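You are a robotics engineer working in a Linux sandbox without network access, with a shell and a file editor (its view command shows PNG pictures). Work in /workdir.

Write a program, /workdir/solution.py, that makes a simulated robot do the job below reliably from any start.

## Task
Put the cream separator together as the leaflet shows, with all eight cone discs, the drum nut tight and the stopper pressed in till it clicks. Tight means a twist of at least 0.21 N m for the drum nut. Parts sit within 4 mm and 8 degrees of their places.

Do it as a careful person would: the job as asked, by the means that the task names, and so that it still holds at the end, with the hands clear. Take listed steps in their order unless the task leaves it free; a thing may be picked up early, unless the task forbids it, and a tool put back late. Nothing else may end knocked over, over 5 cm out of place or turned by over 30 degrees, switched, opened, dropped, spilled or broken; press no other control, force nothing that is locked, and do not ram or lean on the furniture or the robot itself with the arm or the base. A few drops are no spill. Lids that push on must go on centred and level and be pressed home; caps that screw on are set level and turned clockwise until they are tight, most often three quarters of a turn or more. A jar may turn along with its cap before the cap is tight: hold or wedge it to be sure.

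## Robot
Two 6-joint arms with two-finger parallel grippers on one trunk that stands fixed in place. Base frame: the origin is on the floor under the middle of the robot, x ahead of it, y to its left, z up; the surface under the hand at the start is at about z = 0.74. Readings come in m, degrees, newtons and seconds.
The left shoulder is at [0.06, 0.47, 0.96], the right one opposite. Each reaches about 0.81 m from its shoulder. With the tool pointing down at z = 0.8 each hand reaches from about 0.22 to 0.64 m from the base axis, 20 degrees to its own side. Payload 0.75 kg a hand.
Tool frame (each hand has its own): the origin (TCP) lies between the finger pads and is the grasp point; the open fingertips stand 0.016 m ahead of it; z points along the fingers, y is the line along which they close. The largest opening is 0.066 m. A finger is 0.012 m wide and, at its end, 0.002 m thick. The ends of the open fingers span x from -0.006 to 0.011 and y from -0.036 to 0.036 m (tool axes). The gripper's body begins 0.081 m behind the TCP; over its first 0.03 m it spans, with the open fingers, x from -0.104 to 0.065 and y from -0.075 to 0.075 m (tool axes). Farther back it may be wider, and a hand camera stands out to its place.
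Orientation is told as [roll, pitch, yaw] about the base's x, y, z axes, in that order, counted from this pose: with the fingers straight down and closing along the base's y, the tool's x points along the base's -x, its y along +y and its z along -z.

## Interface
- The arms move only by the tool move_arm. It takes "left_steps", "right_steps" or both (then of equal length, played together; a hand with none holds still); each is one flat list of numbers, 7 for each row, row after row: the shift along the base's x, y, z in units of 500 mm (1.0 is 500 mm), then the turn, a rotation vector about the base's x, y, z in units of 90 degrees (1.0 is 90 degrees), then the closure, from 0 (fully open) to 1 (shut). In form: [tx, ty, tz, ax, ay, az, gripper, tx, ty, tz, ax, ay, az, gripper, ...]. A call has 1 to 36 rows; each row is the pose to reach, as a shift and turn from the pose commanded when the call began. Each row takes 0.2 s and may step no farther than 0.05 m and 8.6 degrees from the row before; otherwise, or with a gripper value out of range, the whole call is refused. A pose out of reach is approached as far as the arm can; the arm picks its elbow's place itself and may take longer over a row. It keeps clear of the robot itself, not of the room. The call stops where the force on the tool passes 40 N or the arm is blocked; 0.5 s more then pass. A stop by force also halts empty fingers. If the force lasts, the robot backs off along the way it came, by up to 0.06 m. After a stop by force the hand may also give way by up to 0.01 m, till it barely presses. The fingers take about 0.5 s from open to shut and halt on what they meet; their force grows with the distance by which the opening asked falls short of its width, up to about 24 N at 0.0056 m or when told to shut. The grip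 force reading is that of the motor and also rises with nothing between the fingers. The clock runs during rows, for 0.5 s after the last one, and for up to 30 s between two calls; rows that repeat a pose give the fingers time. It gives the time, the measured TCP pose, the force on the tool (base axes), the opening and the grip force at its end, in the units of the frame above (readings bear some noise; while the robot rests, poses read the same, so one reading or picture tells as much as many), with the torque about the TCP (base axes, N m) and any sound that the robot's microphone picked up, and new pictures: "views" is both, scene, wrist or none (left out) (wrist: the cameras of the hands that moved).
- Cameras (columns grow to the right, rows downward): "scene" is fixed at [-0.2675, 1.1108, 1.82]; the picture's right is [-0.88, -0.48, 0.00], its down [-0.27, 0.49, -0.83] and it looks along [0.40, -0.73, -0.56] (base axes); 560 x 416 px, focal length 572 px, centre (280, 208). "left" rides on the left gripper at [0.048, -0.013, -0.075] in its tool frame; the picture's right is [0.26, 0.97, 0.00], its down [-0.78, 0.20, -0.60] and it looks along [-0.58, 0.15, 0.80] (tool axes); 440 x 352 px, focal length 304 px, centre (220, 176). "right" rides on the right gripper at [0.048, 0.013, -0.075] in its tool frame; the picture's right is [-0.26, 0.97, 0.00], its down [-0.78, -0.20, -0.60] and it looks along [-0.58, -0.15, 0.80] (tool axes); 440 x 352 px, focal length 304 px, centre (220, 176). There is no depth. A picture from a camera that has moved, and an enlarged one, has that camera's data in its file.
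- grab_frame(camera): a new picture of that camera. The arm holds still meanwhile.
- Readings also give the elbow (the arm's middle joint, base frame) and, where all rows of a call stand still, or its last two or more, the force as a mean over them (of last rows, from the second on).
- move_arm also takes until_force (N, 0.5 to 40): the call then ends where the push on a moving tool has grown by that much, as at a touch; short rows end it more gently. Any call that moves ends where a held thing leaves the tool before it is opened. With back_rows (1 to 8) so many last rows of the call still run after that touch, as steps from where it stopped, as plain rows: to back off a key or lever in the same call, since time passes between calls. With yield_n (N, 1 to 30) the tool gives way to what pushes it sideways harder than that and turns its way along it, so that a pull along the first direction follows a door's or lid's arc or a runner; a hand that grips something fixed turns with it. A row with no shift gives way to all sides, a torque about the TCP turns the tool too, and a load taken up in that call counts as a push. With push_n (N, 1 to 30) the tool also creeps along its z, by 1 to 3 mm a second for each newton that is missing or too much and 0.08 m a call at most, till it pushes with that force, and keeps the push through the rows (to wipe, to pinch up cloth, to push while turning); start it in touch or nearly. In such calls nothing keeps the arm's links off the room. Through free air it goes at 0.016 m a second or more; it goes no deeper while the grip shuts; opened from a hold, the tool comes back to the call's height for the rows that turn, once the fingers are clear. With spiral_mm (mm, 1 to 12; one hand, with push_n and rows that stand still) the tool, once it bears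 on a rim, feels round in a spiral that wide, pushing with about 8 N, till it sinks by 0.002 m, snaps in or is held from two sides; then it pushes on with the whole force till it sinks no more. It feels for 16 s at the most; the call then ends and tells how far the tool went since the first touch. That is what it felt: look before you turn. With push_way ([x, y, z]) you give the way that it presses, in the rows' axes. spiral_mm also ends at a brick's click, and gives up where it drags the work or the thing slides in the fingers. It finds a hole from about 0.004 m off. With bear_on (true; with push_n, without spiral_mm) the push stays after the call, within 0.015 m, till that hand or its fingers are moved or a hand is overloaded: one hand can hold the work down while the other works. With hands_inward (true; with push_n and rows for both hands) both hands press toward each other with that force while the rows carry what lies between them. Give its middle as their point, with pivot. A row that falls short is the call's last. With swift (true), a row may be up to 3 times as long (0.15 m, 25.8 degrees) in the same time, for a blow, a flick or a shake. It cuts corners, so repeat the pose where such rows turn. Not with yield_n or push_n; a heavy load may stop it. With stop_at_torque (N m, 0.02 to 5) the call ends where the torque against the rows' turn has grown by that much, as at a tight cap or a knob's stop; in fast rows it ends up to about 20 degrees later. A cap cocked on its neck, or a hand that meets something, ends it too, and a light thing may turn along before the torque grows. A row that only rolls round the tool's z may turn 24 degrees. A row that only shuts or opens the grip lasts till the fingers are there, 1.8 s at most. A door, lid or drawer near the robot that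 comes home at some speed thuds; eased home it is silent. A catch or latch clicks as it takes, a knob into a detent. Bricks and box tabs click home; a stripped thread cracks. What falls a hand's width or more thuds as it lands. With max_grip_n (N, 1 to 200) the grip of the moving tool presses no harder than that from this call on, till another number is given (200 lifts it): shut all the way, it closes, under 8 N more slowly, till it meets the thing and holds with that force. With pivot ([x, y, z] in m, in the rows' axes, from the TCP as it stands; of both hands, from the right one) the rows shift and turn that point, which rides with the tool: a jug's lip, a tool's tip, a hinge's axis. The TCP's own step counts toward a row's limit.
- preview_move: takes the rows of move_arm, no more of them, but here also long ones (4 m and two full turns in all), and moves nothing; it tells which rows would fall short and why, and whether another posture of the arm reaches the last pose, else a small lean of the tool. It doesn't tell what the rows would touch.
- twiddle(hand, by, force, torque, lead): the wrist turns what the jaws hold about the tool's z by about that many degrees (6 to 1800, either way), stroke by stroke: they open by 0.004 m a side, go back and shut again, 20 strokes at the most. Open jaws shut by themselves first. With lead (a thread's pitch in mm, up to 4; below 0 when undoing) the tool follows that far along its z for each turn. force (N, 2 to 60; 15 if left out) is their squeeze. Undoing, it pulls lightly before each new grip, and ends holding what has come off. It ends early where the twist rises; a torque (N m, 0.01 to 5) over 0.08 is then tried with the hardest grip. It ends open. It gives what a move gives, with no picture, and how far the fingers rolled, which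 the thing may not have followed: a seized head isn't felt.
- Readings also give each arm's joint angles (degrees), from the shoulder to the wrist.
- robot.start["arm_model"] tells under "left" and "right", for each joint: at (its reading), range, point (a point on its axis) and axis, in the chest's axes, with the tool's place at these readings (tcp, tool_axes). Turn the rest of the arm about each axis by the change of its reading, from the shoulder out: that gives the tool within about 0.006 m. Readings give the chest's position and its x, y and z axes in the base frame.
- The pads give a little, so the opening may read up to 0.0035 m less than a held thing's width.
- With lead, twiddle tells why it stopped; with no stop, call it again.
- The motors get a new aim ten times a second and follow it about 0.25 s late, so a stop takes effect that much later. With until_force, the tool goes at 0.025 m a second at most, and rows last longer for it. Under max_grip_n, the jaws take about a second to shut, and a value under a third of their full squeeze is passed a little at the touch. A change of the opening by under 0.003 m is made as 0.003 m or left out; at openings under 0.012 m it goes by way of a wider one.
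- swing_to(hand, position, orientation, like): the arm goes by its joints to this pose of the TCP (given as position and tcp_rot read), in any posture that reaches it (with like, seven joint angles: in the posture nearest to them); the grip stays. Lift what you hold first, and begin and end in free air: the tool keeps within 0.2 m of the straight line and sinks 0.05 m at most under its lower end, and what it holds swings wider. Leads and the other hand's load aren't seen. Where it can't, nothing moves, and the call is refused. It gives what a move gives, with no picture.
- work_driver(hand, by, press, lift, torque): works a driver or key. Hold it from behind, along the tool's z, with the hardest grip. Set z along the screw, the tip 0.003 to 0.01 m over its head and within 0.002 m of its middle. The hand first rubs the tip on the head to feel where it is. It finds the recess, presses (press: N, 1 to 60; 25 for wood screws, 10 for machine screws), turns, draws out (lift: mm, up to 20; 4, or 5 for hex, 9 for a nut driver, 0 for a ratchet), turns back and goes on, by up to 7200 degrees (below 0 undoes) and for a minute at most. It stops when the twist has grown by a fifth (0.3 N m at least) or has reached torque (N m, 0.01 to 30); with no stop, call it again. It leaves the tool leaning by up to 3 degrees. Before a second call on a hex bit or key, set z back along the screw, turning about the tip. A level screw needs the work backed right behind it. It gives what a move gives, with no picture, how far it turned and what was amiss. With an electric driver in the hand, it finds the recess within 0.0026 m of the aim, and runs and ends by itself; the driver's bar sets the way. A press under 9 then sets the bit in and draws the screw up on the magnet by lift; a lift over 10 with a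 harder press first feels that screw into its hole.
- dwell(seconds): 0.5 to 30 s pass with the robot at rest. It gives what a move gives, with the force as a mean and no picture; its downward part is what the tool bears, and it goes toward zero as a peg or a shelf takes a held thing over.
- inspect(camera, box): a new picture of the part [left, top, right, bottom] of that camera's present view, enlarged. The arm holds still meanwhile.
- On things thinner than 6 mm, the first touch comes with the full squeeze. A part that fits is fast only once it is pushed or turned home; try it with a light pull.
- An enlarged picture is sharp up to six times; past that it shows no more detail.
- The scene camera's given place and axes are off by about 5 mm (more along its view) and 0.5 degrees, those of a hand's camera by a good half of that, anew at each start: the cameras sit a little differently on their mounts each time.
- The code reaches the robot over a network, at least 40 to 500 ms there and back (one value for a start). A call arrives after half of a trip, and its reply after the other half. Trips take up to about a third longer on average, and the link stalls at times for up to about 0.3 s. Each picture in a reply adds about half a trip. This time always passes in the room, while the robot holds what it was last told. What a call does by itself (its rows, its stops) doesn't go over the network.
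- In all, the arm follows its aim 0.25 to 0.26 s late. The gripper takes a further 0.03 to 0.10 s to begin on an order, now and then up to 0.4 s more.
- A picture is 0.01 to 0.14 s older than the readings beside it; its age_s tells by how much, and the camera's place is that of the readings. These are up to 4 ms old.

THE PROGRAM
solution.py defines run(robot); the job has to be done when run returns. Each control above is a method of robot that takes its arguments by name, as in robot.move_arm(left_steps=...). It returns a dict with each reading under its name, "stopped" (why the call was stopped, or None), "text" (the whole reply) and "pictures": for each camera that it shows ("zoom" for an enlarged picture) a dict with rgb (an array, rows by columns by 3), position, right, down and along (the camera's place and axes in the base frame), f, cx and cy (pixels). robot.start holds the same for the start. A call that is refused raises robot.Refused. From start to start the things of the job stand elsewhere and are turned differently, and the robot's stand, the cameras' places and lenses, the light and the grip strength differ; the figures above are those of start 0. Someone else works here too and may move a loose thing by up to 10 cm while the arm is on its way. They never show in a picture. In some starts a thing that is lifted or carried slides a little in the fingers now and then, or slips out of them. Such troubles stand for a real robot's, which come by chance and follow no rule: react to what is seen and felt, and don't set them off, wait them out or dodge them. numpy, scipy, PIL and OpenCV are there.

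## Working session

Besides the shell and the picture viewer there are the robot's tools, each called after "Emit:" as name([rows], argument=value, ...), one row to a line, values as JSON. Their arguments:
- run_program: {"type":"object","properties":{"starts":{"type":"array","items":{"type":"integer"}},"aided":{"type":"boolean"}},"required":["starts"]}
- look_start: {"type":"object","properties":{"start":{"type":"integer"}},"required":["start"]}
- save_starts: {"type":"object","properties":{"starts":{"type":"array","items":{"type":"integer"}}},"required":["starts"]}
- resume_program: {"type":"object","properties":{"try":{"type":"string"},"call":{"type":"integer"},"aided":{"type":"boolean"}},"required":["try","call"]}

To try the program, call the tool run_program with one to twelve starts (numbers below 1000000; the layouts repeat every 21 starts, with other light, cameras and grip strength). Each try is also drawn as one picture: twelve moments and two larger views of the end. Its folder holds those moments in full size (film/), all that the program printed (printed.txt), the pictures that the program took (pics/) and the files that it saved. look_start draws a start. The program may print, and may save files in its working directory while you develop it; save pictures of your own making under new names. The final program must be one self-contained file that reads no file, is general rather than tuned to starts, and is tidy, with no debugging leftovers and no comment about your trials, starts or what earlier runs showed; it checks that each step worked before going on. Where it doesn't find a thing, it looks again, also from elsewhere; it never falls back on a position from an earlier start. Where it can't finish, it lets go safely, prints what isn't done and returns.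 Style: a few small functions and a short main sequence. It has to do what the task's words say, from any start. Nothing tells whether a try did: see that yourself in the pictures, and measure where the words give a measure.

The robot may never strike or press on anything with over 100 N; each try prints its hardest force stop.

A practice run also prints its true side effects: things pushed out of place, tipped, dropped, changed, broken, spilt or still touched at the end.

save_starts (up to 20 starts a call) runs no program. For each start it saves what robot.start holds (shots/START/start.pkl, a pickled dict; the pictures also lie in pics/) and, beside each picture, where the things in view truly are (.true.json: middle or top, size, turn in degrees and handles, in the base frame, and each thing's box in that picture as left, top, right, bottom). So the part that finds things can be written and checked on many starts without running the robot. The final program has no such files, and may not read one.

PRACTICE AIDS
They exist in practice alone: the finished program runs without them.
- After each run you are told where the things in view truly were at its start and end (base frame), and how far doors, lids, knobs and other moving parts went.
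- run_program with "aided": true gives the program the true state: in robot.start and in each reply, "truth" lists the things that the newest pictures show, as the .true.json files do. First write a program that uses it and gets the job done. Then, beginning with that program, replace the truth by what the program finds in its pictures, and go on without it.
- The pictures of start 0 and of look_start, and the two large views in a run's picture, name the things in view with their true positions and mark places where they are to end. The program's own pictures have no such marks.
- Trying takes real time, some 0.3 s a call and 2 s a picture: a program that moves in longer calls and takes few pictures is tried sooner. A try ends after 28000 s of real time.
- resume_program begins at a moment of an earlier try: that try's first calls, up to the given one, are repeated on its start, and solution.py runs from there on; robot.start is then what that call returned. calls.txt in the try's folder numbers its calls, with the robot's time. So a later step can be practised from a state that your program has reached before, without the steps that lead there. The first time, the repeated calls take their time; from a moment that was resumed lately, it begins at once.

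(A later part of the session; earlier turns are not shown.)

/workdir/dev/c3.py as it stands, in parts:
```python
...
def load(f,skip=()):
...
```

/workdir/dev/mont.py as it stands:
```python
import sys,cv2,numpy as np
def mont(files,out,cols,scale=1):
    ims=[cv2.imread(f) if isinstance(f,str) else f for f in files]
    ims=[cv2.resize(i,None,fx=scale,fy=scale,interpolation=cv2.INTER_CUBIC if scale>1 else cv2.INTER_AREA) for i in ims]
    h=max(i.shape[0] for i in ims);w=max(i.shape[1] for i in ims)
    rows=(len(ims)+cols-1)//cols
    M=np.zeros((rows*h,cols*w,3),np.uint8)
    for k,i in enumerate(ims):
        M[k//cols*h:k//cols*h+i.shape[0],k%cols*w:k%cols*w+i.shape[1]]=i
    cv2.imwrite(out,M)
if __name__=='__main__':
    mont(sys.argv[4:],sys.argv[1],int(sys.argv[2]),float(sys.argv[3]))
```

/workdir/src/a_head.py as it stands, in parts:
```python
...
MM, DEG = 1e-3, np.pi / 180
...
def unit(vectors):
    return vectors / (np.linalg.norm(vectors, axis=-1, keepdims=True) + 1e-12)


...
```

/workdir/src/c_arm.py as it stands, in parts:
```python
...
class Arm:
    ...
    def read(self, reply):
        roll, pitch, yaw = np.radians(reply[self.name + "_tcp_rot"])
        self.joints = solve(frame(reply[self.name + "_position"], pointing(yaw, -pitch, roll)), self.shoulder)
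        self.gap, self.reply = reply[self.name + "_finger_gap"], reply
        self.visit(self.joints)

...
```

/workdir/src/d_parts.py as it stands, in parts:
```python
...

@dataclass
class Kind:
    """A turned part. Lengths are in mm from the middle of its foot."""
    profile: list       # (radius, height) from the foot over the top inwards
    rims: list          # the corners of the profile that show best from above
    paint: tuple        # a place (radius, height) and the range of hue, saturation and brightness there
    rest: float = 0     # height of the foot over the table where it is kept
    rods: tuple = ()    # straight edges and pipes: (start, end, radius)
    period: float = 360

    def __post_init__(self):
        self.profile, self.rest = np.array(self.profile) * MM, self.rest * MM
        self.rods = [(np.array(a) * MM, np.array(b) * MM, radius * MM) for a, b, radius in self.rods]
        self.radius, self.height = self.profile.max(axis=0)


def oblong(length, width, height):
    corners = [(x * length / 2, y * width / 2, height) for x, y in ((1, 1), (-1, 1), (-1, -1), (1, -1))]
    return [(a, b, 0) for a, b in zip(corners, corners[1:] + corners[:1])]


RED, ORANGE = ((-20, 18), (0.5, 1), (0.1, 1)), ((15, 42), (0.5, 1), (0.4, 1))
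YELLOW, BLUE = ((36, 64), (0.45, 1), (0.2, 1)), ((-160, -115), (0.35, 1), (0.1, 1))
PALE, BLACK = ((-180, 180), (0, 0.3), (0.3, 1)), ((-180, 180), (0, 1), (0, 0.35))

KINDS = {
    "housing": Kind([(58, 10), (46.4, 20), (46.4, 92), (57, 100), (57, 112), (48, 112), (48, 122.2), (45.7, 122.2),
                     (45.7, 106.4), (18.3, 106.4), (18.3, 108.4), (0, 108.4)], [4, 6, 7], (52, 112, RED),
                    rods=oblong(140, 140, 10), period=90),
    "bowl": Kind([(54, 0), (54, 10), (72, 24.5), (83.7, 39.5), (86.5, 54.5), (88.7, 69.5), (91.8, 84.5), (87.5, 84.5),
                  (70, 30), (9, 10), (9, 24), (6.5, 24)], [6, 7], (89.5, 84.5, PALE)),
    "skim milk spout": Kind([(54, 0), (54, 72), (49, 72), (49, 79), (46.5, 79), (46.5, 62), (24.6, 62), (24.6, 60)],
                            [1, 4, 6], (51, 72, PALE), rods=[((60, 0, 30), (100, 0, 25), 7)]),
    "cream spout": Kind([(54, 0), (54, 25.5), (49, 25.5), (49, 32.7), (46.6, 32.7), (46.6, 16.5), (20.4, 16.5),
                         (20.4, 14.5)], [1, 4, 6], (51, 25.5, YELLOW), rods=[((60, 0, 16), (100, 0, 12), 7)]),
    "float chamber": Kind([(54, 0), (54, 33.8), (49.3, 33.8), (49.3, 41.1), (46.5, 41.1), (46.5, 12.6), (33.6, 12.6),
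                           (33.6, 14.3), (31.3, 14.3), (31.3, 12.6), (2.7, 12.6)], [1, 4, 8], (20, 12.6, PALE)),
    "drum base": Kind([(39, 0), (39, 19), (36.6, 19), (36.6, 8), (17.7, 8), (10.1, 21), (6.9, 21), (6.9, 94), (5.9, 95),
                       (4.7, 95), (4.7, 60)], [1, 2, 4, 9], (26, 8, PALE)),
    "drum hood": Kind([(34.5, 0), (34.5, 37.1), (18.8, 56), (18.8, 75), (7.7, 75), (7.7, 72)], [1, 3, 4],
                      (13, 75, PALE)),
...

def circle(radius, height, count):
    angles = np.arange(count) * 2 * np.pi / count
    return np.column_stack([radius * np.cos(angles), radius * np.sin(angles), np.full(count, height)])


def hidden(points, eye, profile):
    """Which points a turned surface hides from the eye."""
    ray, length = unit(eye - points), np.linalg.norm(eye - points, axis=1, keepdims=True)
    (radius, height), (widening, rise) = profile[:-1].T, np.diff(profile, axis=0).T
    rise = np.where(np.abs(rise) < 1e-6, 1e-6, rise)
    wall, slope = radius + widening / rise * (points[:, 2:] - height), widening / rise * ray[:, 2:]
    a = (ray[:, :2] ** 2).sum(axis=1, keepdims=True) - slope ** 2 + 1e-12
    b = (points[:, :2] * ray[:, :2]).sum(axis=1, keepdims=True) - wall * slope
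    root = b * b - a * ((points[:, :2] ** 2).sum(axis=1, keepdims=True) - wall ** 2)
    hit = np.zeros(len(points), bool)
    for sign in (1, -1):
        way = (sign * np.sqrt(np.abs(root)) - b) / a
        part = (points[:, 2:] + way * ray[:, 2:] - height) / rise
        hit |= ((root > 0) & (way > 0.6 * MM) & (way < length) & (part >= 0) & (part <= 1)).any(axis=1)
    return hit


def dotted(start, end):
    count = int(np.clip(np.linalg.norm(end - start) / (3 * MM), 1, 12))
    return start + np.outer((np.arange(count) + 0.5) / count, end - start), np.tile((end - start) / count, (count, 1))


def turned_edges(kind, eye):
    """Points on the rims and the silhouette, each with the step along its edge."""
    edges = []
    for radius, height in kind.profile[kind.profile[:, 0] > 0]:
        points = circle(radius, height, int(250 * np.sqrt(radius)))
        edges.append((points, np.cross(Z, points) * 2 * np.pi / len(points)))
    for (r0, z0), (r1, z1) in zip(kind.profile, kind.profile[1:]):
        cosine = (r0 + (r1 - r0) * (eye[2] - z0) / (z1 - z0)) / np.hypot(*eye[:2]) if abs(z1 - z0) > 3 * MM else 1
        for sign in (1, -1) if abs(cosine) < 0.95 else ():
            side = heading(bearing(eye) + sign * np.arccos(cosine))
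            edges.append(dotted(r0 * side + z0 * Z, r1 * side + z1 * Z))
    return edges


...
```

```bash
cd /workdir; cat dev/off.py dev/c1.py dev/e6.py
```

```text
import pickle,sys,glob,time,types
import numpy as np,cv2
sys.path.insert(0,'dev')
from mont import mont
np.set_printoptions(precision=2,suppress=True,linewidth=200)
exec(''.join(open(f).read() for f in sorted(glob.glob('src/*.py'))))
TN={'necked top disc':'necked disc','milk float':'float','milk tank':'bowl','tank stopper':'stopper'}
def truth_of(tl):
    o=[]
    for t in tl:
        c=np.array(t['centre'])
        if 'spout' in t['name']: c=c-(t['size'][0]-.108)/2*heading(t['yaw']*DEG)
        o.append((TN.get(t['name'],t['name']),c,t['yaw']))
    return o
def draw(view,things,scale=2,mask=True):
    im=cv2.resize(view.rgb[...,::-1],None,fx=scale,fy=scale,interpolation=cv2.INTER_CUBIC).copy()
    if mask:
        e=cv2.resize(view.free,None,fx=scale,fy=scale,interpolation=cv2.INTER_NEAREST);im[e!=cv2.erode(e,np.ones((2,2)))]=(255,128,0)
    for t in things:
        P,_=view.outline(t,things)
        for u in view.project(P,view.camera()): cv2.circle(im,tuple(int(x) for x in np.round(((u+.5)*scale-.5)*16)),12,(0,255,0),-1,cv2.LINE_AA,4)
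    return im
exec(open('dev/off.py').read())
def load(f):
    d=pickle.load(open(f,'rb'));rb=types.SimpleNamespace(start=d['start']);b=Filter();arms={n:Arm(rb,n,b) for n in('right','left')}
    for a in arms.values():
        pics=[l['rep']['pictures'][a.name] for l in d['log'] if l['arm']==a.name]
        v=View(a,dict(pics[0],rgb=np.median([p['rgb'] for p in pics],0).astype(np.uint8)));v.free[3:-3,3:-3]=1
        for rep in range(2):
          for side in(1,-1):
            t=Thing('finger',np.eye(4),b);t.holder=a;t.rods=finger_rods(a.gap,side);f=Fit(v,t,[]);f.accept();print(a.name,side,round(f.support,2),b.mean[a.mount]*[1e3,1e3,1e3,57,57,57])
    views=[]
    for l in d['log']:
        a=arms[l['arm']];a.read(l['move']);views.append(View(a,l['rep']['pictures'][a.name]))
    return d,b,arms,views
if __name__=='__main__':
    d,b,arms,views=load(f'runs/007_start{sys.argv[1]}/log.pkl')
    T=truth_of(d['start']['truth']);things=[]
    for name,kind in KINDS.items():
        t0=time.time();n=8 if name=='cone disc' else 1
        c=sorted([(s,i,p) for i,v in enumerate(views) for s,p in peaks(v,kind,2+n)],key=lambda x:-x[0]);t1=time.time()
        tried=[];res=[]
        th=Thing(name,np.eye(4),b)
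        for s,i,p in c:
            if any(np.linalg.norm(p-q)<.015 for q in tried) or any(np.hypot(*(p-o.place())[:2])<o.kind.radius+kind.radius-.01 for o in things): continue
            tried.append(p);th.suppose(frame(p),(4,4,.5))
            fs=[(Fit(v,th,things),v) for v in views];fs=[(f,v) for f,v in fs if f.size>0]
            sup=np.average([f.support for f,v in fs],weights=[f.size for f,v in fs]) if fs else 0
            res.append((sup,views[i].painted(th,things),s,i,p,len(fs)))
            if len(tried)>=n+4: break
        res.sort(key=lambda r:-r[0]*(.5+r[1]))
        print(name,round(t1-t0,1),round(time.time()-t1,1),' | '.join(f'{r[0]:.2f} c{r[1]:.1f} s{r[2]:.2f} n{r[5]}' for r in res[:n+2]))
        for r in res[:n]:
            th=Thing(name,np.eye(4),b);th.suppose(frame(r[4]),(20,20,.5));o=[]
            for v in [views[r[3]]]+views[:r[3]]+views[r[3]+1:]:
                f=Fit(v,th,things)
                if f.size>0: o.append(f'{f.support:.2f}/{f.size:.0f}/{f.surprise:.0f}')
                if f.support>.35 and f.surprise<40: f.accept()
            things.append(th)
            if n==1: print('      ',' '.join(o))
    for th in things:
        e=[(th.place()-c)[:2]*1e3 for n,c,y in T if n==th.name]
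        print(th.name,th.place().round(4).tolist(),min(e,key=np.linalg.norm) if e else '')
    for a in arms.values(): print(b.mean[a.zero]/DEG,b.mean[a.sag]/DEG,b.mean[a.foot]/MM,b.mean[a.mount]*[1e3,1e3,1e3,57,57,57])
    mont([draw(views[i],things) for i in(1,8,9,10,13,16)],'dev/m.png',3,.75)
import pickle
def run(robot):
    belief=Filter();arms={n:Arm(robot,n,belief) for n in('right','left')}
    LOG=[]
    def post(a,w,r,z,t,yaw=0): return solve(frame(a.shoulder*[1,1,0]+r*heading(w*DEG)+z*Z,pointing((w+yaw)*DEG,t*DEG)),a.shoulder)
    def go(a,q,pic=True,tag='survey'):
        st=a.play(a.sweep(a.joints,q))
        if st: print(st)
        err=(a.joints-q)/DEG
        if pic:
            a.play([a.joints],views='wrist')
            LOG.append(dict(arm=a.name,goal=q,move=a.reply,rep=a.reply,tag=tag,err=err))
    def orbit(a,target,dist,tag,n,low=.93,zoom=None):
        c=[]
        for yaw in range(-180,180,15):
            for tilt in range(-40,61,10):
                R=pointing(yaw*DEG,tilt*DEG);cam=R@a.lens[:3,:3];d=unit(cam[:,2]-.12*cam[:,1])
                T=frame(target-d*dist-R@a.lens[:3,3],R);q=solve(T,a.shoulder)
                if within_limits(q) and q[2]>42*DEG and T[2,3]>low and T[0,3]<.62 and (T[0,3]>.25) and abs(q[5])<160*DEG: c.append((d,q,R))
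        if not c: print('none',tag);return
        ch=[max(c,key=lambda x:x[0][2])]
        while len(ch)<n: ch.append(max(c,key=lambda x:min(np.linalg.norm(x[0]-y[0])+.15*np.linalg.norm(x[2]-y[2]) for y in ch)))
        for d,q,R in sorted(ch,key=lambda x:x[1][5]):
            up=lambda j: solve(nudged(chain(j,a.shoulder)[2],Z*max(0,1.0-chain(j,a.shoulder)[2][2,3])),a.shoulder)
            go(a,q,tag=tag)
            if zoom:
                w=int(220/zoom);h=int(176/zoom);r=robot.inspect(camera=a.name,box=[220-w,140-h,220+w,140+h]);LOG[-1]['zoom']=r['pictures']['zoom']
    R,L=arms['right'],arms['left']
    try:
        go(L,post(L,10,.25,1.05,0),False)
        for w in(70,44,18,-8,-34): go(R,post(R,w,.24,1.03,-15))
        for w in(-28,-6,16,38,60): go(R,post(R,w,.5,1.03,0))
        for w in(45,20,-5): go(R,post(R,w,.6,1.04,30,0)+[0,0,0,0,0,155*DEG])
        orbit(R,np.array([.4736,-.2507,.81]),.3,'housing',7,zoom=1.5)
        orbit(R,np.array([.645,-.622,.79]),.33,'bowl',5,zoom=1.5)
        orbit(R,np.array([.554,-.42,.79]),.3,'stopper',3,zoom=2.5)
        orbit(R,np.array([.352,-.483,.78]),.3,'skim',4,zoom=1.5)
        orbit(R,np.array([.707,-.306,.76]),.33,'cream',3,zoom=2)
        orbit(R,np.array([.329,-.301,.75]),.28,'ring',3,zoom=2.5)
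        go(R,post(R,-30,.25,1.05,0),False)
        for w in(-15,-42,-70): go(L,post(L,w,.24,1.03,-15))
        for w in(-70,-50,-30): go(L,post(L,w,.5,1.03,0))
        orbit(L,np.array([.4736,-.2507,.81]),.42,'housing',3,zoom=2.2)
        orbit(L,np.array([.78,.05,.85]),.5,'leaflet',3)
        for r in (.55,.57,.59,.6,.61): pass
    finally:
        pickle.dump(dict(start=robot.start,log=LOG),open('log.pkl','wb'))
    print(np.std([l['err'] for l in LOG],0).round(2))
    for z in (.8,.95,1.05):
        T=chain(R.joints+R.lead,R.shoulder)[2];G=frame([.06+.62,-.47,z],pointing(0,0))
        print(z,robot.preview_move(right_steps=[float(x) for x in [*(G[:3,3]-T[:3,3])/.5,*turn_between(T,G)/90/DEG,0]])['text'])
```

View /workdir/start0/pics/000_scene.png

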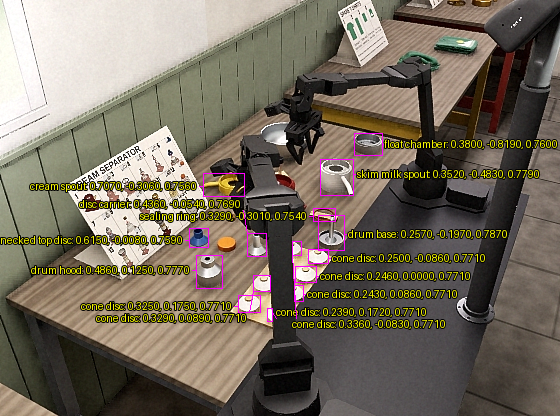

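```bash
cd /workdir; ls shots; ls shots/0 shots/0/pics; python3 -c "
import json,glob
for f in glob.glob('shots/0/pics/*scene*.true.json'):
    d=json.load(open(f))
    for t in (d if isinstance(d,list) else d.get('things',d)): print(t)
"; ls pics; ls runs/009_start0 runs/009_start0/pics | head -70
```

```text
0
1
10
11
12
13
14
15
16
17
18
19
2
3
4
5
6
7
8
9
shots/0:
pics
start.pkl

shots/0/pics:
000_left.json
000_left.png
000_left.true.json
000_right.json
000_right.png
000_right.true.json
000_scene.json
000_scene.png
000_scene.true.json
{'name': 'drum base', 'centre': [0.257, -0.197, 0.787], 'size': [0.078, 0.078, 0.095], 'yaw': -101.0, 'tilt': 0, 'foot_top_z': [0.74, 0.835], 'box': [318, 215, 344, 250]}
{'name': 'sealing ring', 'centre': [0.329, -0.301, 0.754], 'size': [0.07, 0.07, 0.004], 'yaw': -83.0, 'tilt': 0, 'foot_top_z': [0.752, 0.756], 'box': [313, 208, 335, 221]}
{'name': 'disc carrier', 'centre': [0.436, -0.054, 0.769], 'size': [0.058, 0.058, 0.058], 'yaw': -20.0, 'tilt': 0, 'foot_top_z': [0.74, 0.798], 'box': [247, 233, 266, 256]}
{'name': 'cone disc', 'centre': [0.239, 0.172, 0.771], 'size': [0.058, 0.057, 0.018], 'yaw': -88.0, 'tilt': 0, 'foot_top_z': [0.762, 0.78], 'box': [267, 308, 272, 321]}
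{'name': 'cone disc', 'centre': [0.243, 0.086, 0.771], 'size': [0.058, 0.057, 0.018], 'yaw': -88.0, 'tilt': 0, 'foot_top_z': [0.762, 0.78], 'box': [294, 285, 303, 301]}
{'name': 'cone disc', 'centre': [0.246, 0.0, 0.771], 'size': [0.058, 0.057, 0.018], 'yaw': -88.0, 'tilt': 0, 'foot_top_z': [0.762, 0.78], 'box': [295, 266, 316, 282]}
{'name': 'cone disc', 'centre': [0.25, -0.086, 0.771], 'size': [0.058, 0.057, 0.018], 'yaw': -88.0, 'tilt': 0, 'foot_top_z': [0.762, 0.78], 'box': [308, 249, 328, 263]}
{'name': 'cone disc', 'centre': [0.325, 0.175, 0.771], 'size': [0.058, 0.057, 0.018], 'yaw': -88.0, 'tilt': 0, 'foot_top_z': [0.762, 0.78], 'box': [238, 295, 260, 312]}
{'name': 'cone disc', 'centre': [0.329, 0.089, 0.771], 'size': [0.058, 0.057, 0.018], 'yaw': -88.0, 'tilt': 0, 'foot_top_z': [0.762, 0.78], 'box': [253, 275, 270, 291]}
{'name': 'cone disc', 'centre': [0.332, 0.003, 0.771], 'size': [0.058, 0.057, 0.018], 'yaw': -88.0, 'tilt': 0, 'foot_top_z': [0.762, 0.78]}
{'name': 'cone disc', 'centre': [0.336, -0.083, 0.771], 'size': [0.058, 0.057, 0.018], 'yaw': -88.0, 'tilt': 0, 'foot_top_z': [0.762, 0.78], 'box': [292, 241, 301, 255]}
{'name': 'necked top disc', 'centre': [0.615, -0.008, 0.759], 'size': [0.058, 0.057, 0.038], 'yaw': -7.0, 'tilt': 0, 'foot_top_z': [0.74, 0.778], 'box': [189, 228, 208, 247]}
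{'name': 'drum hood', 'centre': [0.486, 0.125, 0.777], 'size': [0.069, 0.069, 0.075], 'yaw': -179.0, 'tilt': 0, 'foot_top_z': [0.74, 0.815], 'box': [196, 255, 222, 288]}
{'name': 'skim milk spout', 'centre': [0.352, -0.483, 0.779], 'size': [0.18, 0.108, 0.079], 'yaw': 139.0, 'tilt': 0, 'foot_top_z': [0.74, 0.819], 'box': [320, 159, 353, 195]}
{'name': 'cream spout', 'centre': [0.707, -0.306, 0.756], 'size': [0.161, 0.108, 0.033], 'yaw': 31.0, 'tilt': 0, 'foot_top_z': [0.74, 0.773], 'box': [203, 173, 244, 196]}
{'name': 'float chamber', 'centre': [0.38, -0.819, 0.76], 'size': [0.108, 0.108, 0.041], 'yaw': -28.0, 'tilt': 0, 'foot_top_z': [0.74, 0.781], 'box': [354, 133, 382, 155]}
runs/009_start0:
calls.txt
film
film.png
log.pkl
pics
printed.txt
solution.py

runs/009_start0/pics:
000_left.json
000_left.png
000_right.json
000_right.png
000_scene.json
000_scene.png
004_right.json
004_right.png
006_right.json
006_right.png
009_right.json
009_right.png
011_right.json
011_right.png
014_right.json
014_right.png
016_right.json
016_right.png
019_right.json
019_right.png
022_right.json
022_right.png
024_right.json
024_right.png
027_right.json
027_right.png
030_right.json
030_right.png
032_right.json
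032_right.png
035_right.json
035_right.png
039_right.json
039_right.png
040_zoom.json
040_zoom.png
043_right.json
043_right.png
044_zoom.json
044_zoom.png
047_right.json
047_right.png
048_zoom.json
048_zoom.png
050_right.json
050_right.png
052_zoom.json
052_zoom.png
054_right.json
054_right.png
055_zoom.json
055_zoom.png
058_right.json
058_right.png
059_zoom.json
059_zoom.png
062_right.json
062_right.png
063_zoom.json
063_zoom.png
```

```bash
cd /workdir; ls runs/*/pics | grep -i zoom | wc -l; python3 - <<'E'
import pickle
d=pickle.load(open('runs/009_start0/log.pkl','rb'))
for i,l in enumerate(d['log']): print(i,l['arm'],l['tag'],'zoom' in l, end=' | ')
E
for r in runs/00[2-8]*; do echo $r $(ls $r/pics | grep zoom | grep png); done; cat runs/009_start0/calls.txt | tail -12
```

```text
178
0 right survey False | 1 right survey False | 2 right survey False | 3 right survey False | 4 right survey False | 5 right survey False | 6 right survey False | 7 right survey False | 8 right survey False | 9 right survey False | 10 right survey False | 11 right survey False | 12 right survey False | 13 right housing True | 14 right housing True | 15 right housing True | 16 right housing True | 17 right housing True | 18 right housing True | 19 right housing True | 20 right bowl True | 21 right bowl True | 22 right bowl True | 23 right bowl True | 24 right bowl True | 25 right stopper True | 26 right stopper True | 27 right stopper True | 28 right skim True | 29 right skim True | 30 right skim True | 31 right skim True | 32 right cream True | 33 right cream True | 34 right cream True | 35 right ring True | 36 right ring True | 37 right ring True | 38 left survey False | 39 left survey False | 40 left survey False | 41 left survey False | 42 left survey False | 43 left survey False |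 44 left housing True | 45 left housing True | 46 left housing True | 47 left leaflet False | 48 left leaflet False | 49 left leaflet False | runs/002_start1
runs/003_start1 001_zoom.png 002_zoom.png 003_zoom.png 004_zoom.png 005_zoom.png 006_zoom.png 007_zoom.png 008_zoom.png 009_zoom.png
runs/004_start1
runs/005_start1 006_zoom.png 011_zoom.png 015_zoom.png 020_zoom.png 025_zoom.png 030_zoom.png 035_zoom.png 040_zoom.png 045_zoom.png 050_zoom.png 055_zoom.png 060_zoom.png 065_zoom.png 070_zoom.png 075_zoom.png 080_zoom.png 085_zoom.png 090_zoom.png 095_zoom.png 100_zoom.png 104_zoom.png 109_zoom.png 114_zoom.png 119_zoom.png 124_zoom.png 129_zoom.png 133_zoom.png 138_zoom.png 142_zoom.png 147_zoom.png 151_zoom.png 156_zoom.png 160_zoom.png 165_zoom.png 169_zoom.png 174_zoom.png 178_zoom.png 182_zoom.png 187_zoom.png 192_zoom.png 196_zoom.png 201_zoom.png 205_zoom.png 209_zoom.png 214_zoom.png
runs/006_start1 004_zoom.png 024_zoom.png 027_zoom.png 029_zoom.png 031_zoom.png 035_zoom.png 037_zoom.png
runs/007_start0
runs/007_start10
runs/007_start13
runs/007_start2
runs/008_start1
127 266.6 s move_arm
128 267.6 s move_arm
129 268.0 s inspect
130 274.8 s move_arm
131 275.8 s move_arm
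132 279.4 s move_arm
133 280.4 s move_arm
134 284.9 s move_arm
135 285.9 s move_arm
136 286.4 s preview_move
137 286.7 s preview_move
138 287.0 s preview_move
```

```bash
cd /workdir; python3 - <<'E'
import sys;sys.path.insert(0,'dev')
from mont import mont
import cv2,glob
print(open('dev/mont.py').read())
ims=[cv2.imread(f) for f in sorted(glob.glob('runs/006_start1/pics/*zoom.png'))]
print([i.shape for i in ims])
mont(ims[1:7],'dev/m.png',3,.7)
E
```

```text
import sys,cv2,numpy as np
def mont(files,out,cols,scale=1):
    ims=[cv2.imread(f) if isinstance(f,str) else f for f in files]
    ims=[cv2.resize(i,None,fx=scale,fy=scale,interpolation=cv2.INTER_CUBIC if scale>1 else cv2.INTER_AREA) for i in ims]
    h=max(i.shape[0] for i in ims);w=max(i.shape[1] for i in ims)
    rows=(len(ims)+cols-1)//cols
    M=np.zeros((rows*h,cols*w,3),np.uint8)
    for k,i in enumerate(ims):
        M[k//cols*h:k//cols*h+i.shape[0],k%cols*w:k%cols*w+i.shape[1]]=i
    cv2.imwrite(out,M)
if __name__=='__main__':
    mont(sys.argv[4:],sys.argv[1],int(sys.argv[2]),float(sys.argv[3]))

[(352, 440, 3), (352, 440, 3), (352, 440, 3), (352, 440, 3), (352, 440, 3), (352, 440, 3), (352, 440, 3)]
```

View /workdir/dev/m.png

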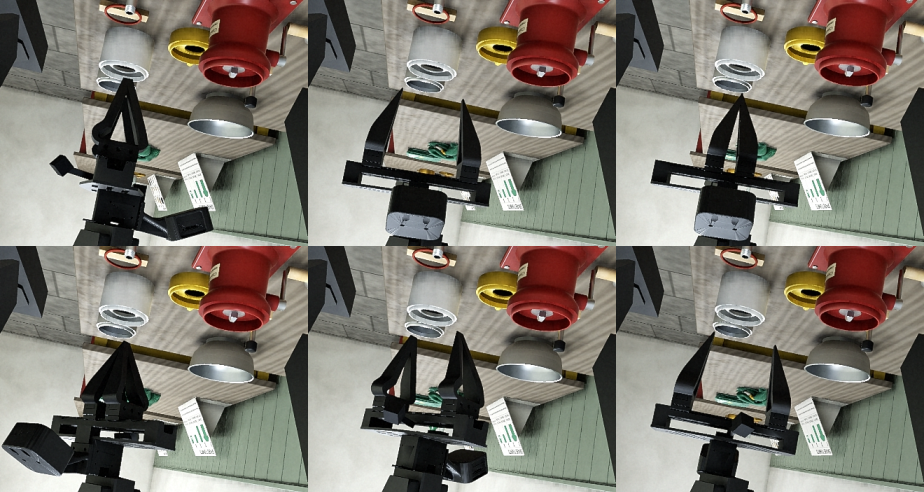

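```bash
cd /workdir; python3 - <<'E'
import sys;sys.path.insert(0,'dev')
from mont import mont
import cv2,glob
fs=sorted(glob.glob('runs/003_start1/pics/*zoom.png'))
mont(fs,'dev/m.png',3,.8)
E
```

```text
(no output)
```

View /workdir/dev/m.png

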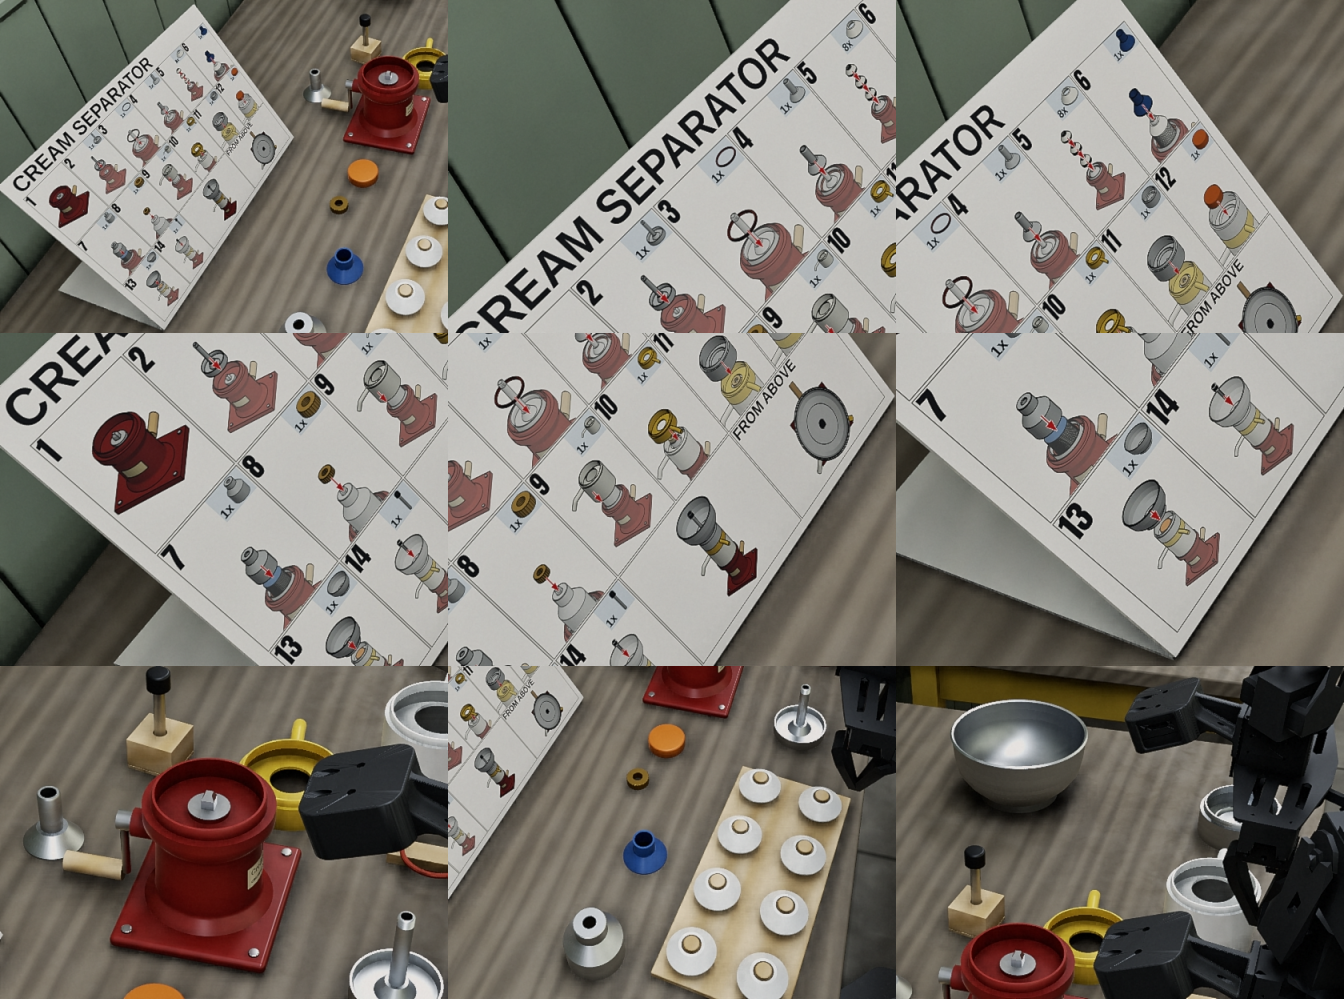

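```bash
cd /workdir; python3 - <<'E'
import pickle,numpy as np,glob,json
# layouts: positions of everything known from truth files
for s in range(20):
    T={}
    for f in glob.glob(f'shots/{s}/pics/*.true.json'):
        d=json.load(open(f))
        for t in (d if isinstance(d,list) else d.get('things',d)): T[(t['name'],tuple(t['centre']))]=t
    o={}
    for (n,c),t in T.items(): o.setdefault(n,[]).append(c)
    R=lambda c:np.hypot(c[0]-.06,c[1]+.47)
    d=sorted(round(R(c),2) for c in o.get('cone disc',[]))
    print(s,len(d),d[:1],d[-1:],' '.join(f"{n.split()[-1][:4] if 'spout' not in n else n[:4]}({v[0][0]:.2f},{v[0][1]:.2f})" for n,v in sorted(o.items()) if n!='cone disc'))
E
```

```text
0 8 [np.float64(0.43)] [np.float64(0.7)] crea(0.71,-0.31) carr(0.44,-0.05) base(0.26,-0.20) hood(0.49,0.12) cham(0.38,-0.82) disc(0.61,-0.01) ring(0.33,-0.30) skim(0.35,-0.48)
1 8 [np.float64(0.45)] [np.float64(0.72)] crea(0.49,-0.49) carr(0.69,-0.34) base(0.34,-0.23) hood(0.52,0.19) cham(0.34,-0.77) disc(0.50,0.04) ring(0.33,-0.40) skim(0.35,-0.57)
2 8 [np.float64(0.64)] [np.float64(0.91)] crea(0.48,-0.22) carr(0.54,0.07) base(0.34,0.00) hood(0.48,0.21) cham(0.45,-0.45) disc(0.50,0.34) ring(0.26,-0.13) skim(0.28,-0.32)
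3 8 [np.float64(0.54)] [np.float64(0.8)] crea(0.50,-0.31) carr(0.53,0.26) base(0.32,-0.11) hood(0.52,0.15) cham(0.47,-0.59) disc(0.64,0.17) ring(0.33,-0.23) skim(0.32,-0.40)
4 8 [np.float64(0.47)] [np.float64(0.74)] crea(0.48,-0.45) carr(0.60,-0.04) base(0.31,-0.20) hood(0.58,0.19) cham(0.40,-0.79) disc(0.64,-0.19) ring(0.33,-0.33) skim(0.28,-0.50)
5 8 [np.float64(0.52)] [np.float64(0.79)] crea(0.53,-0.45) carr(0.63,-0.03) base(0.33,-0.16) hood(0.53,0.24) cham(0.35,-0.71) disc(0.61,0.08) ring(0.32,-0.27) skim(0.34,-0.42)
6 8 [np.float64(0.51)] [np.float64(0.79)] crea(0.45,-0.36) carr(0.59,-0.09) base(0.33,-0.10) hood(0.44,0.19) cham(0.47,-0.62) disc(0.49,-0.01) ring(0.33,-0.22) skim(0.29,-0.42)
7 8 [np.float64(0.47)] [np.float64(0.74)] crea(0.47,-0.44) carr(0.67,-0.29) base(0.26,-0.19) hood(0.46,-0.07) cham(0.42,-0.79) disc(0.45,0.26) ring(0.30,-0.33) skim(0.28,-0.52)
8 8 [np.float64(0.5)] [np.float64(0.77)] crea(0.43,-0.37) carr(0.63,-0.18) base(0.32,-0.12) hood(0.49,0.14) cham(0.39,-0.58) disc(0.56,0.01) ring(0.27,-0.21) skim(0.28,-0.36)
9 8 [np.float64(0.54)] [np.float64(0.81)] crea(0.55,-0.40) carr(0.68,-0.26) base(0.32,-0.12) hood(0.66,0.14) cham(0.39,-0.62) disc(0.56,0.01) ring(0.38,-0.25) skim(0.35,-0.43)
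10 8 [np.float64(0.62)] [np.float64(0.9)] crea(0.53,-0.28) carr(0.59,0.06) base(0.29,-0.01) hood(0.47,0.28) floa(0.62,0.17) disc(0.57,0.31) ring(0.34,-0.12) skim(0.28,-0.32)
11 8 [np.float64(0.36)] [np.float64(0.63)] crea(0.46,-0.58) carr(0.59,-0.21) base(0.28,-0.30) hood(0.32,0.19) cham(0.35,-0.79) disc(0.63,-0.41) ring(0.28,-0.45) skim(0.29,-0.59)
12 8 [np.float64(0.52)] [np.float64(0.79)] crea(0.49,-0.41) carr(0.61,0.09) base(0.31,-0.15) hood(0.52,0.26) cham(0.38,-0.63) disc(0.55,-0.04) ring(0.37,-0.26) skim(0.34,-0.45)
13 8 [np.float64(0.41)] [np.float64(0.68)] crea(0.49,-0.60) carr(0.65,-0.44) base(0.29,-0.29) hood(0.58,0.06) cham(0.42,-0.85) disc(0.56,-0.04) ring(0.28,-0.42) skim(0.30,-0.59)
14 8 [np.float64(0.44)] [np.float64(0.7)] crea(0.44,-0.47) carr(0.61,-0.32) base(0.31,-0.21) hood(0.56,0.17) cham(0.33,-0.68) disc(0.49,-0.01) ring(0.31,-0.32) skim(0.30,-0.46)
15 8 [np.float64(0.46)] [np.float64(0.73)] crea(0.46,-0.51) carr(0.56,0.04) base(0.30,-0.22) hood(0.52,-0.06) cham(0.50,-0.79) disc(0.54,0.14) ring(0.36,-0.33) skim(0.32,-0.51)
16 8 [np.float64(0.53)] [np.float64(0.79)] crea(0.51,-0.45) carr(0.70,-0.20) base(0.30,-0.12) hood(0.56,0.01) cham(0.39,-0.63) disc(0.53,0.12) ring(0.35,-0.26) skim(0.34,-0.44)
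17 7 [np.float64(0.59)] [np.float64(0.81)] crea(0.51,-0.42) carr(0.62,0.04) base(0.39,-0.16) hood(0.54,0.20) cham(0.40,-0.63) floa(0.63,0.18) disc(0.69,-0.14) ring(0.37,-0.28) skim(0.33,-0.44)
18 8 [np.float64(0.65)] [np.float64(0.93)] crea(0.53,-0.29) carr(0.56,0.16) base(0.33,0.01) hood(0.47,0.33) cham(0.34,-0.57) disc(0.67,-0.09) ring(0.32,-0.10) skim(0.27,-0.26)
19 8 [np.float64(0.48)] [np.float64(0.75)] crea(0.51,-0.45) carr(0.65,-0.21) base(0.29,-0.16) hood(0.51,0.17) cham(0.47,-0.66) disc(0.57,0.06) ring(0.30,-0.35) skim(0.28,-0.53)
```

```bash
cd /workdir; cp -r src /tmp/src_old; python3 - <<'E'
s=open('src/d_parts.py').read()
a=s.index('@dataclass');b=s.index('def circle(')
new='''@dataclass
class Kind:
    """A turned part. Lengths are in mm from the middle of its foot."""
    profile: list       # (radius, height) from the foot over the top inwards
    rims: list = ()     # the corners of the profile that show best from above
    paint: tuple = ()   # a place (radius, height) and the range of hue, saturation and brightness there
    grip: tuple = ()    # where the pads go (radius, height), how far over their tips, and the width there
    rest: float = 0     # height of the foot over the table where it is kept
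    stand: list = ()    # the profile of what it is kept on, from the table up
    rods: list = ()     # straight edges and pipes: (start, end, radius)

    def __post_init__(self):
        self.profile, self.grip, self.rest = np.array(self.profile) * MM, np.array(self.grip) * MM, self.rest * MM
        self.stand = Kind(self.stand) if self.stand else None
        self.rods = [(np.array(a) * MM, np.array(b) * MM, radius * MM) for a, b, radius in self.rods]
        self.radius, self.height = self.profile.max(axis=0)
        slopes = unit(np.diff(self.profile, axis=0))
        sharp = np.concatenate([[True], (slopes[1:] * slopes[:-1]).sum(axis=1) < 0.87, [True]])
        self.corners = self.profile[sharp & (self.profile[:, 0] > 0)]
        self.skin = np.vstack([circle(radius, height, int(900 * radius) + 3)
                               for a, b in zip(self.profile, self.profile[1:])
                               for radius, height in np.linspace(a, b, int(np.linalg.norm(b - a) / (9 * MM)) + 2)]
                              + [dotted(a, b, 24)[0] + radius * side for a, b, radius in self.rods for side in (Y, Z, -Y)])


def circle(radius, height, count):
    angles = np.arange(count) * 2 * np.pi / count
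    return np.column_stack([radius * np.cos(angles), radius * np.sin(angles), np.full(count, height)])


def dotted(start, end, most=12):
    count = int(np.clip(np.linalg.norm(end - start) / (3 * MM), 1, most))
    return start + np.outer((np.arange(count) + 0.5) / count, end - start), np.tile((end - start) / count, (count, 1))


def line(points, radius=0):
    return [(a, b, radius) for a, b in zip(points, points[1:])]


def oblong(length, width, height):
    return line([(x * length / 2, y * width / 2, height) for x, y in ((1, 1), (-1, 1), (-1, -1), (1, -1), (1, 1))])


RED, ORANGE = ((-20, 18), (0.5, 1), (0.1, 1)), ((15, 42), (0.5, 1), (0.4, 1))
YELLOW, BLUE = ((36, 64), (0.45, 1), (0.2, 1)), ((-160, -115), (0.35, 1), (0.1, 1))
PALE, BLACK = ((-180, 180), (0, 0.3), (0.3, 1)), ((-180, 180), (0, 1), (0, 0.35))
CRANK = line([(50, 0, 78), (85, 0, 78)], 12.6) + line([(83, 0, 19), (135, 0, 19)], 8.3)

KINDS = {
    "housing": Kind([(58, 12), (47, 21), (47, 86), (57, 100), (57, 114), (48, 114), (48, 124), (45.7, 124),
                     (45.7, 105), (18.2, 105), (18.2, 110), (0, 110)], [4, 6, 7], (52, 114, RED),
                    rods=oblong(139, 159, 9) + CRANK),
    "bowl": Kind([(54, 0), (54, 10), (75.8, 30), (84.5, 45), (87.6, 60), (89.2, 75), (91.5, 88.3), (87.5, 88.3),
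                  (84, 60), (72, 31), (50, 14), (9, 14), (9, 29.5), (6.5, 29.5), (6.5, 0)], [6, 7], (89.5, 88.3, PALE),
                 grip=(88, 76, 12, 3)),
    "skim milk spout": Kind([(54, 0), (54, 72), (49, 72), (49, 79), (46.5, 79), (46.5, 62), (24.6, 62), (24.6, 60)],
                            [1, 4, 6], (51, 72, PALE), grip=(50.2, 71, 6, 7.5),
                            rods=line([(56, 0, 59.4), (100, 0, 52), (122, 0, 34)], 7)),
    "cream spout": Kind([(54, 0), (54, 25.5), (49, 25.5), (49, 32.7), (46.6, 32.7), (46.6, 16.5), (20.4, 16.5),
                         (20.4, 14.5)], [1, 4, 6], (51, 25.5, YELLOW), grip=(50.2, 25, 5.5, 7.5),
                        rods=line([(56, 0, 17.2), (85, 0, 15.2), (103, 0, 9.2)], 7)),
    "float chamber": Kind([(54, 0), (54, 33.8), (49.3, 33.8), (49.3, 41.1), (46.5, 41.1), (46.5, 12.6), (33.6, 12.6),
                           (33.6, 14.3), (31.3, 14.3), (31.3, 12.6), (2.7, 12.6)], [1, 4, 8], (20, 12.6, PALE),
                          grip=(50.2, 29, 8, 7.5)),
    "drum base": Kind([(39, 0), (39, 19), (36.6, 19), (36.6, 8), (17.7, 8), (10.1, 21), (6.9, 21), (6.9, 94), (5.9, 95),
                       (4.7, 95), (4.7, 60)], [1, 2, 4, 9], (26, 8, PALE), grip=(0, 75, 12, 13.8)),
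    "drum hood": Kind([(34.5, 0), (34.5, 37.1), (18.8, 56), (18.8, 75), (7.7, 75), (7.7, 72)], [1, 3, 4],
                      (13, 75, PALE), grip=(0, 67, 8, 37.6)),
    "cone disc": Kind([(29, 0), (29, 1.6), (15, 17.5), (11.5, 17.5), (11.5, 16)], [1, 3], (22, 9.6, PALE),
                      grip=(0, 0.8, 6, 58), rest=22,
                      stand=[(60, 0), (60, 12), (14, 12), (14, 22), (9.4, 30), (9.4, 42.4), (0, 42.4)]),
    "disc carrier": Kind([(29, 0), (29, 1.6), (15, 17.5), (9.9, 17.5), (9.9, 57), (8.9, 58), (7.4, 58), (7.4, 30)],
                         [1, 4, 6], (22, 9.6, PALE), grip=(0, 44, 12, 19.8)),
    "necked disc": Kind([(29, 0), (29, 1.6), (14, 17.4), (14, 37.8), (11.5, 37.8), (11.5, 17)], [1, 3, 4],
                        (22, 9, BLUE), grip=(0, 30, 8, 28)),
    "sealing ring": Kind([(35, 0), (35, 4), (31, 4), (31, 0)], [1, 2], (33, 4, RED), grip=(33, 2, 3.5, 4), rest=12),
    "float": Kind([(27, 0), (27, 17), (0, 18)], [1], (15, 18, ORANGE), grip=(0, 11, 7, 54)),
    "stopper": Kind([(5.9, 0), (5.9, 83), (11.7, 83), (11.7, 100), (0, 100)], [3], (5, 100, BLACK),
                    grip=(0, 91, 8, 23.4), rest=4.7, stand=[(35, 0), (35, 34), (25, 34), (6.5, 34)]),
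    "drum nut": Kind([(15.6, 0), (15.6, 11.4), (7, 11.4), (7, 0)], [1, 2], (11, 11.4, YELLOW), grip=(0, 7, 5, 31.2)),
}


'''
s=s[:a]+new+s[s.index('def hidden('):]
a=s.index('def dotted(start, end):');b=s.index('def turned_edges')
s=s[:a]+s[b:]
s=s.replace("for radius, height in kind.profile[kind.profile[:, 0] > 0]:","for radius, height in kind.corners:")
open('src/d_parts.py','w').write(s)
E
sed -n '/^def hidden/,$p' src/d_parts.py | head -5; python3 -c "
exec(open('dev/off.py').read())
for n,k in KINDS.items(): print(n,len(k.skin),len(k.corners))
"
```

```text
def hidden(points, eye, profile):
    """Which points a turned surface hides from the eye."""
    ray, length = unit(eye - points), np.linalg.norm(eye - points, axis=1, keepdims=True)
    (radius, height), (widening, rise) = profile[:-1].T, np.diff(profile, axis=0).T
    rise = np.where(np.abs(rise) < 1e-6, 1e-6, rise)
housing 2028 11
bowl 2901 10
skim milk spout 1182 8
cream spout 837 8
float chamber 1155 11
drum base 660 11
drum hood 446 6
cone disc 202 5
disc carrier 327 8
necked disc 286 6
sealing ring 192 4
float 156 2
stopper 172 4
drum nut 104 4
```

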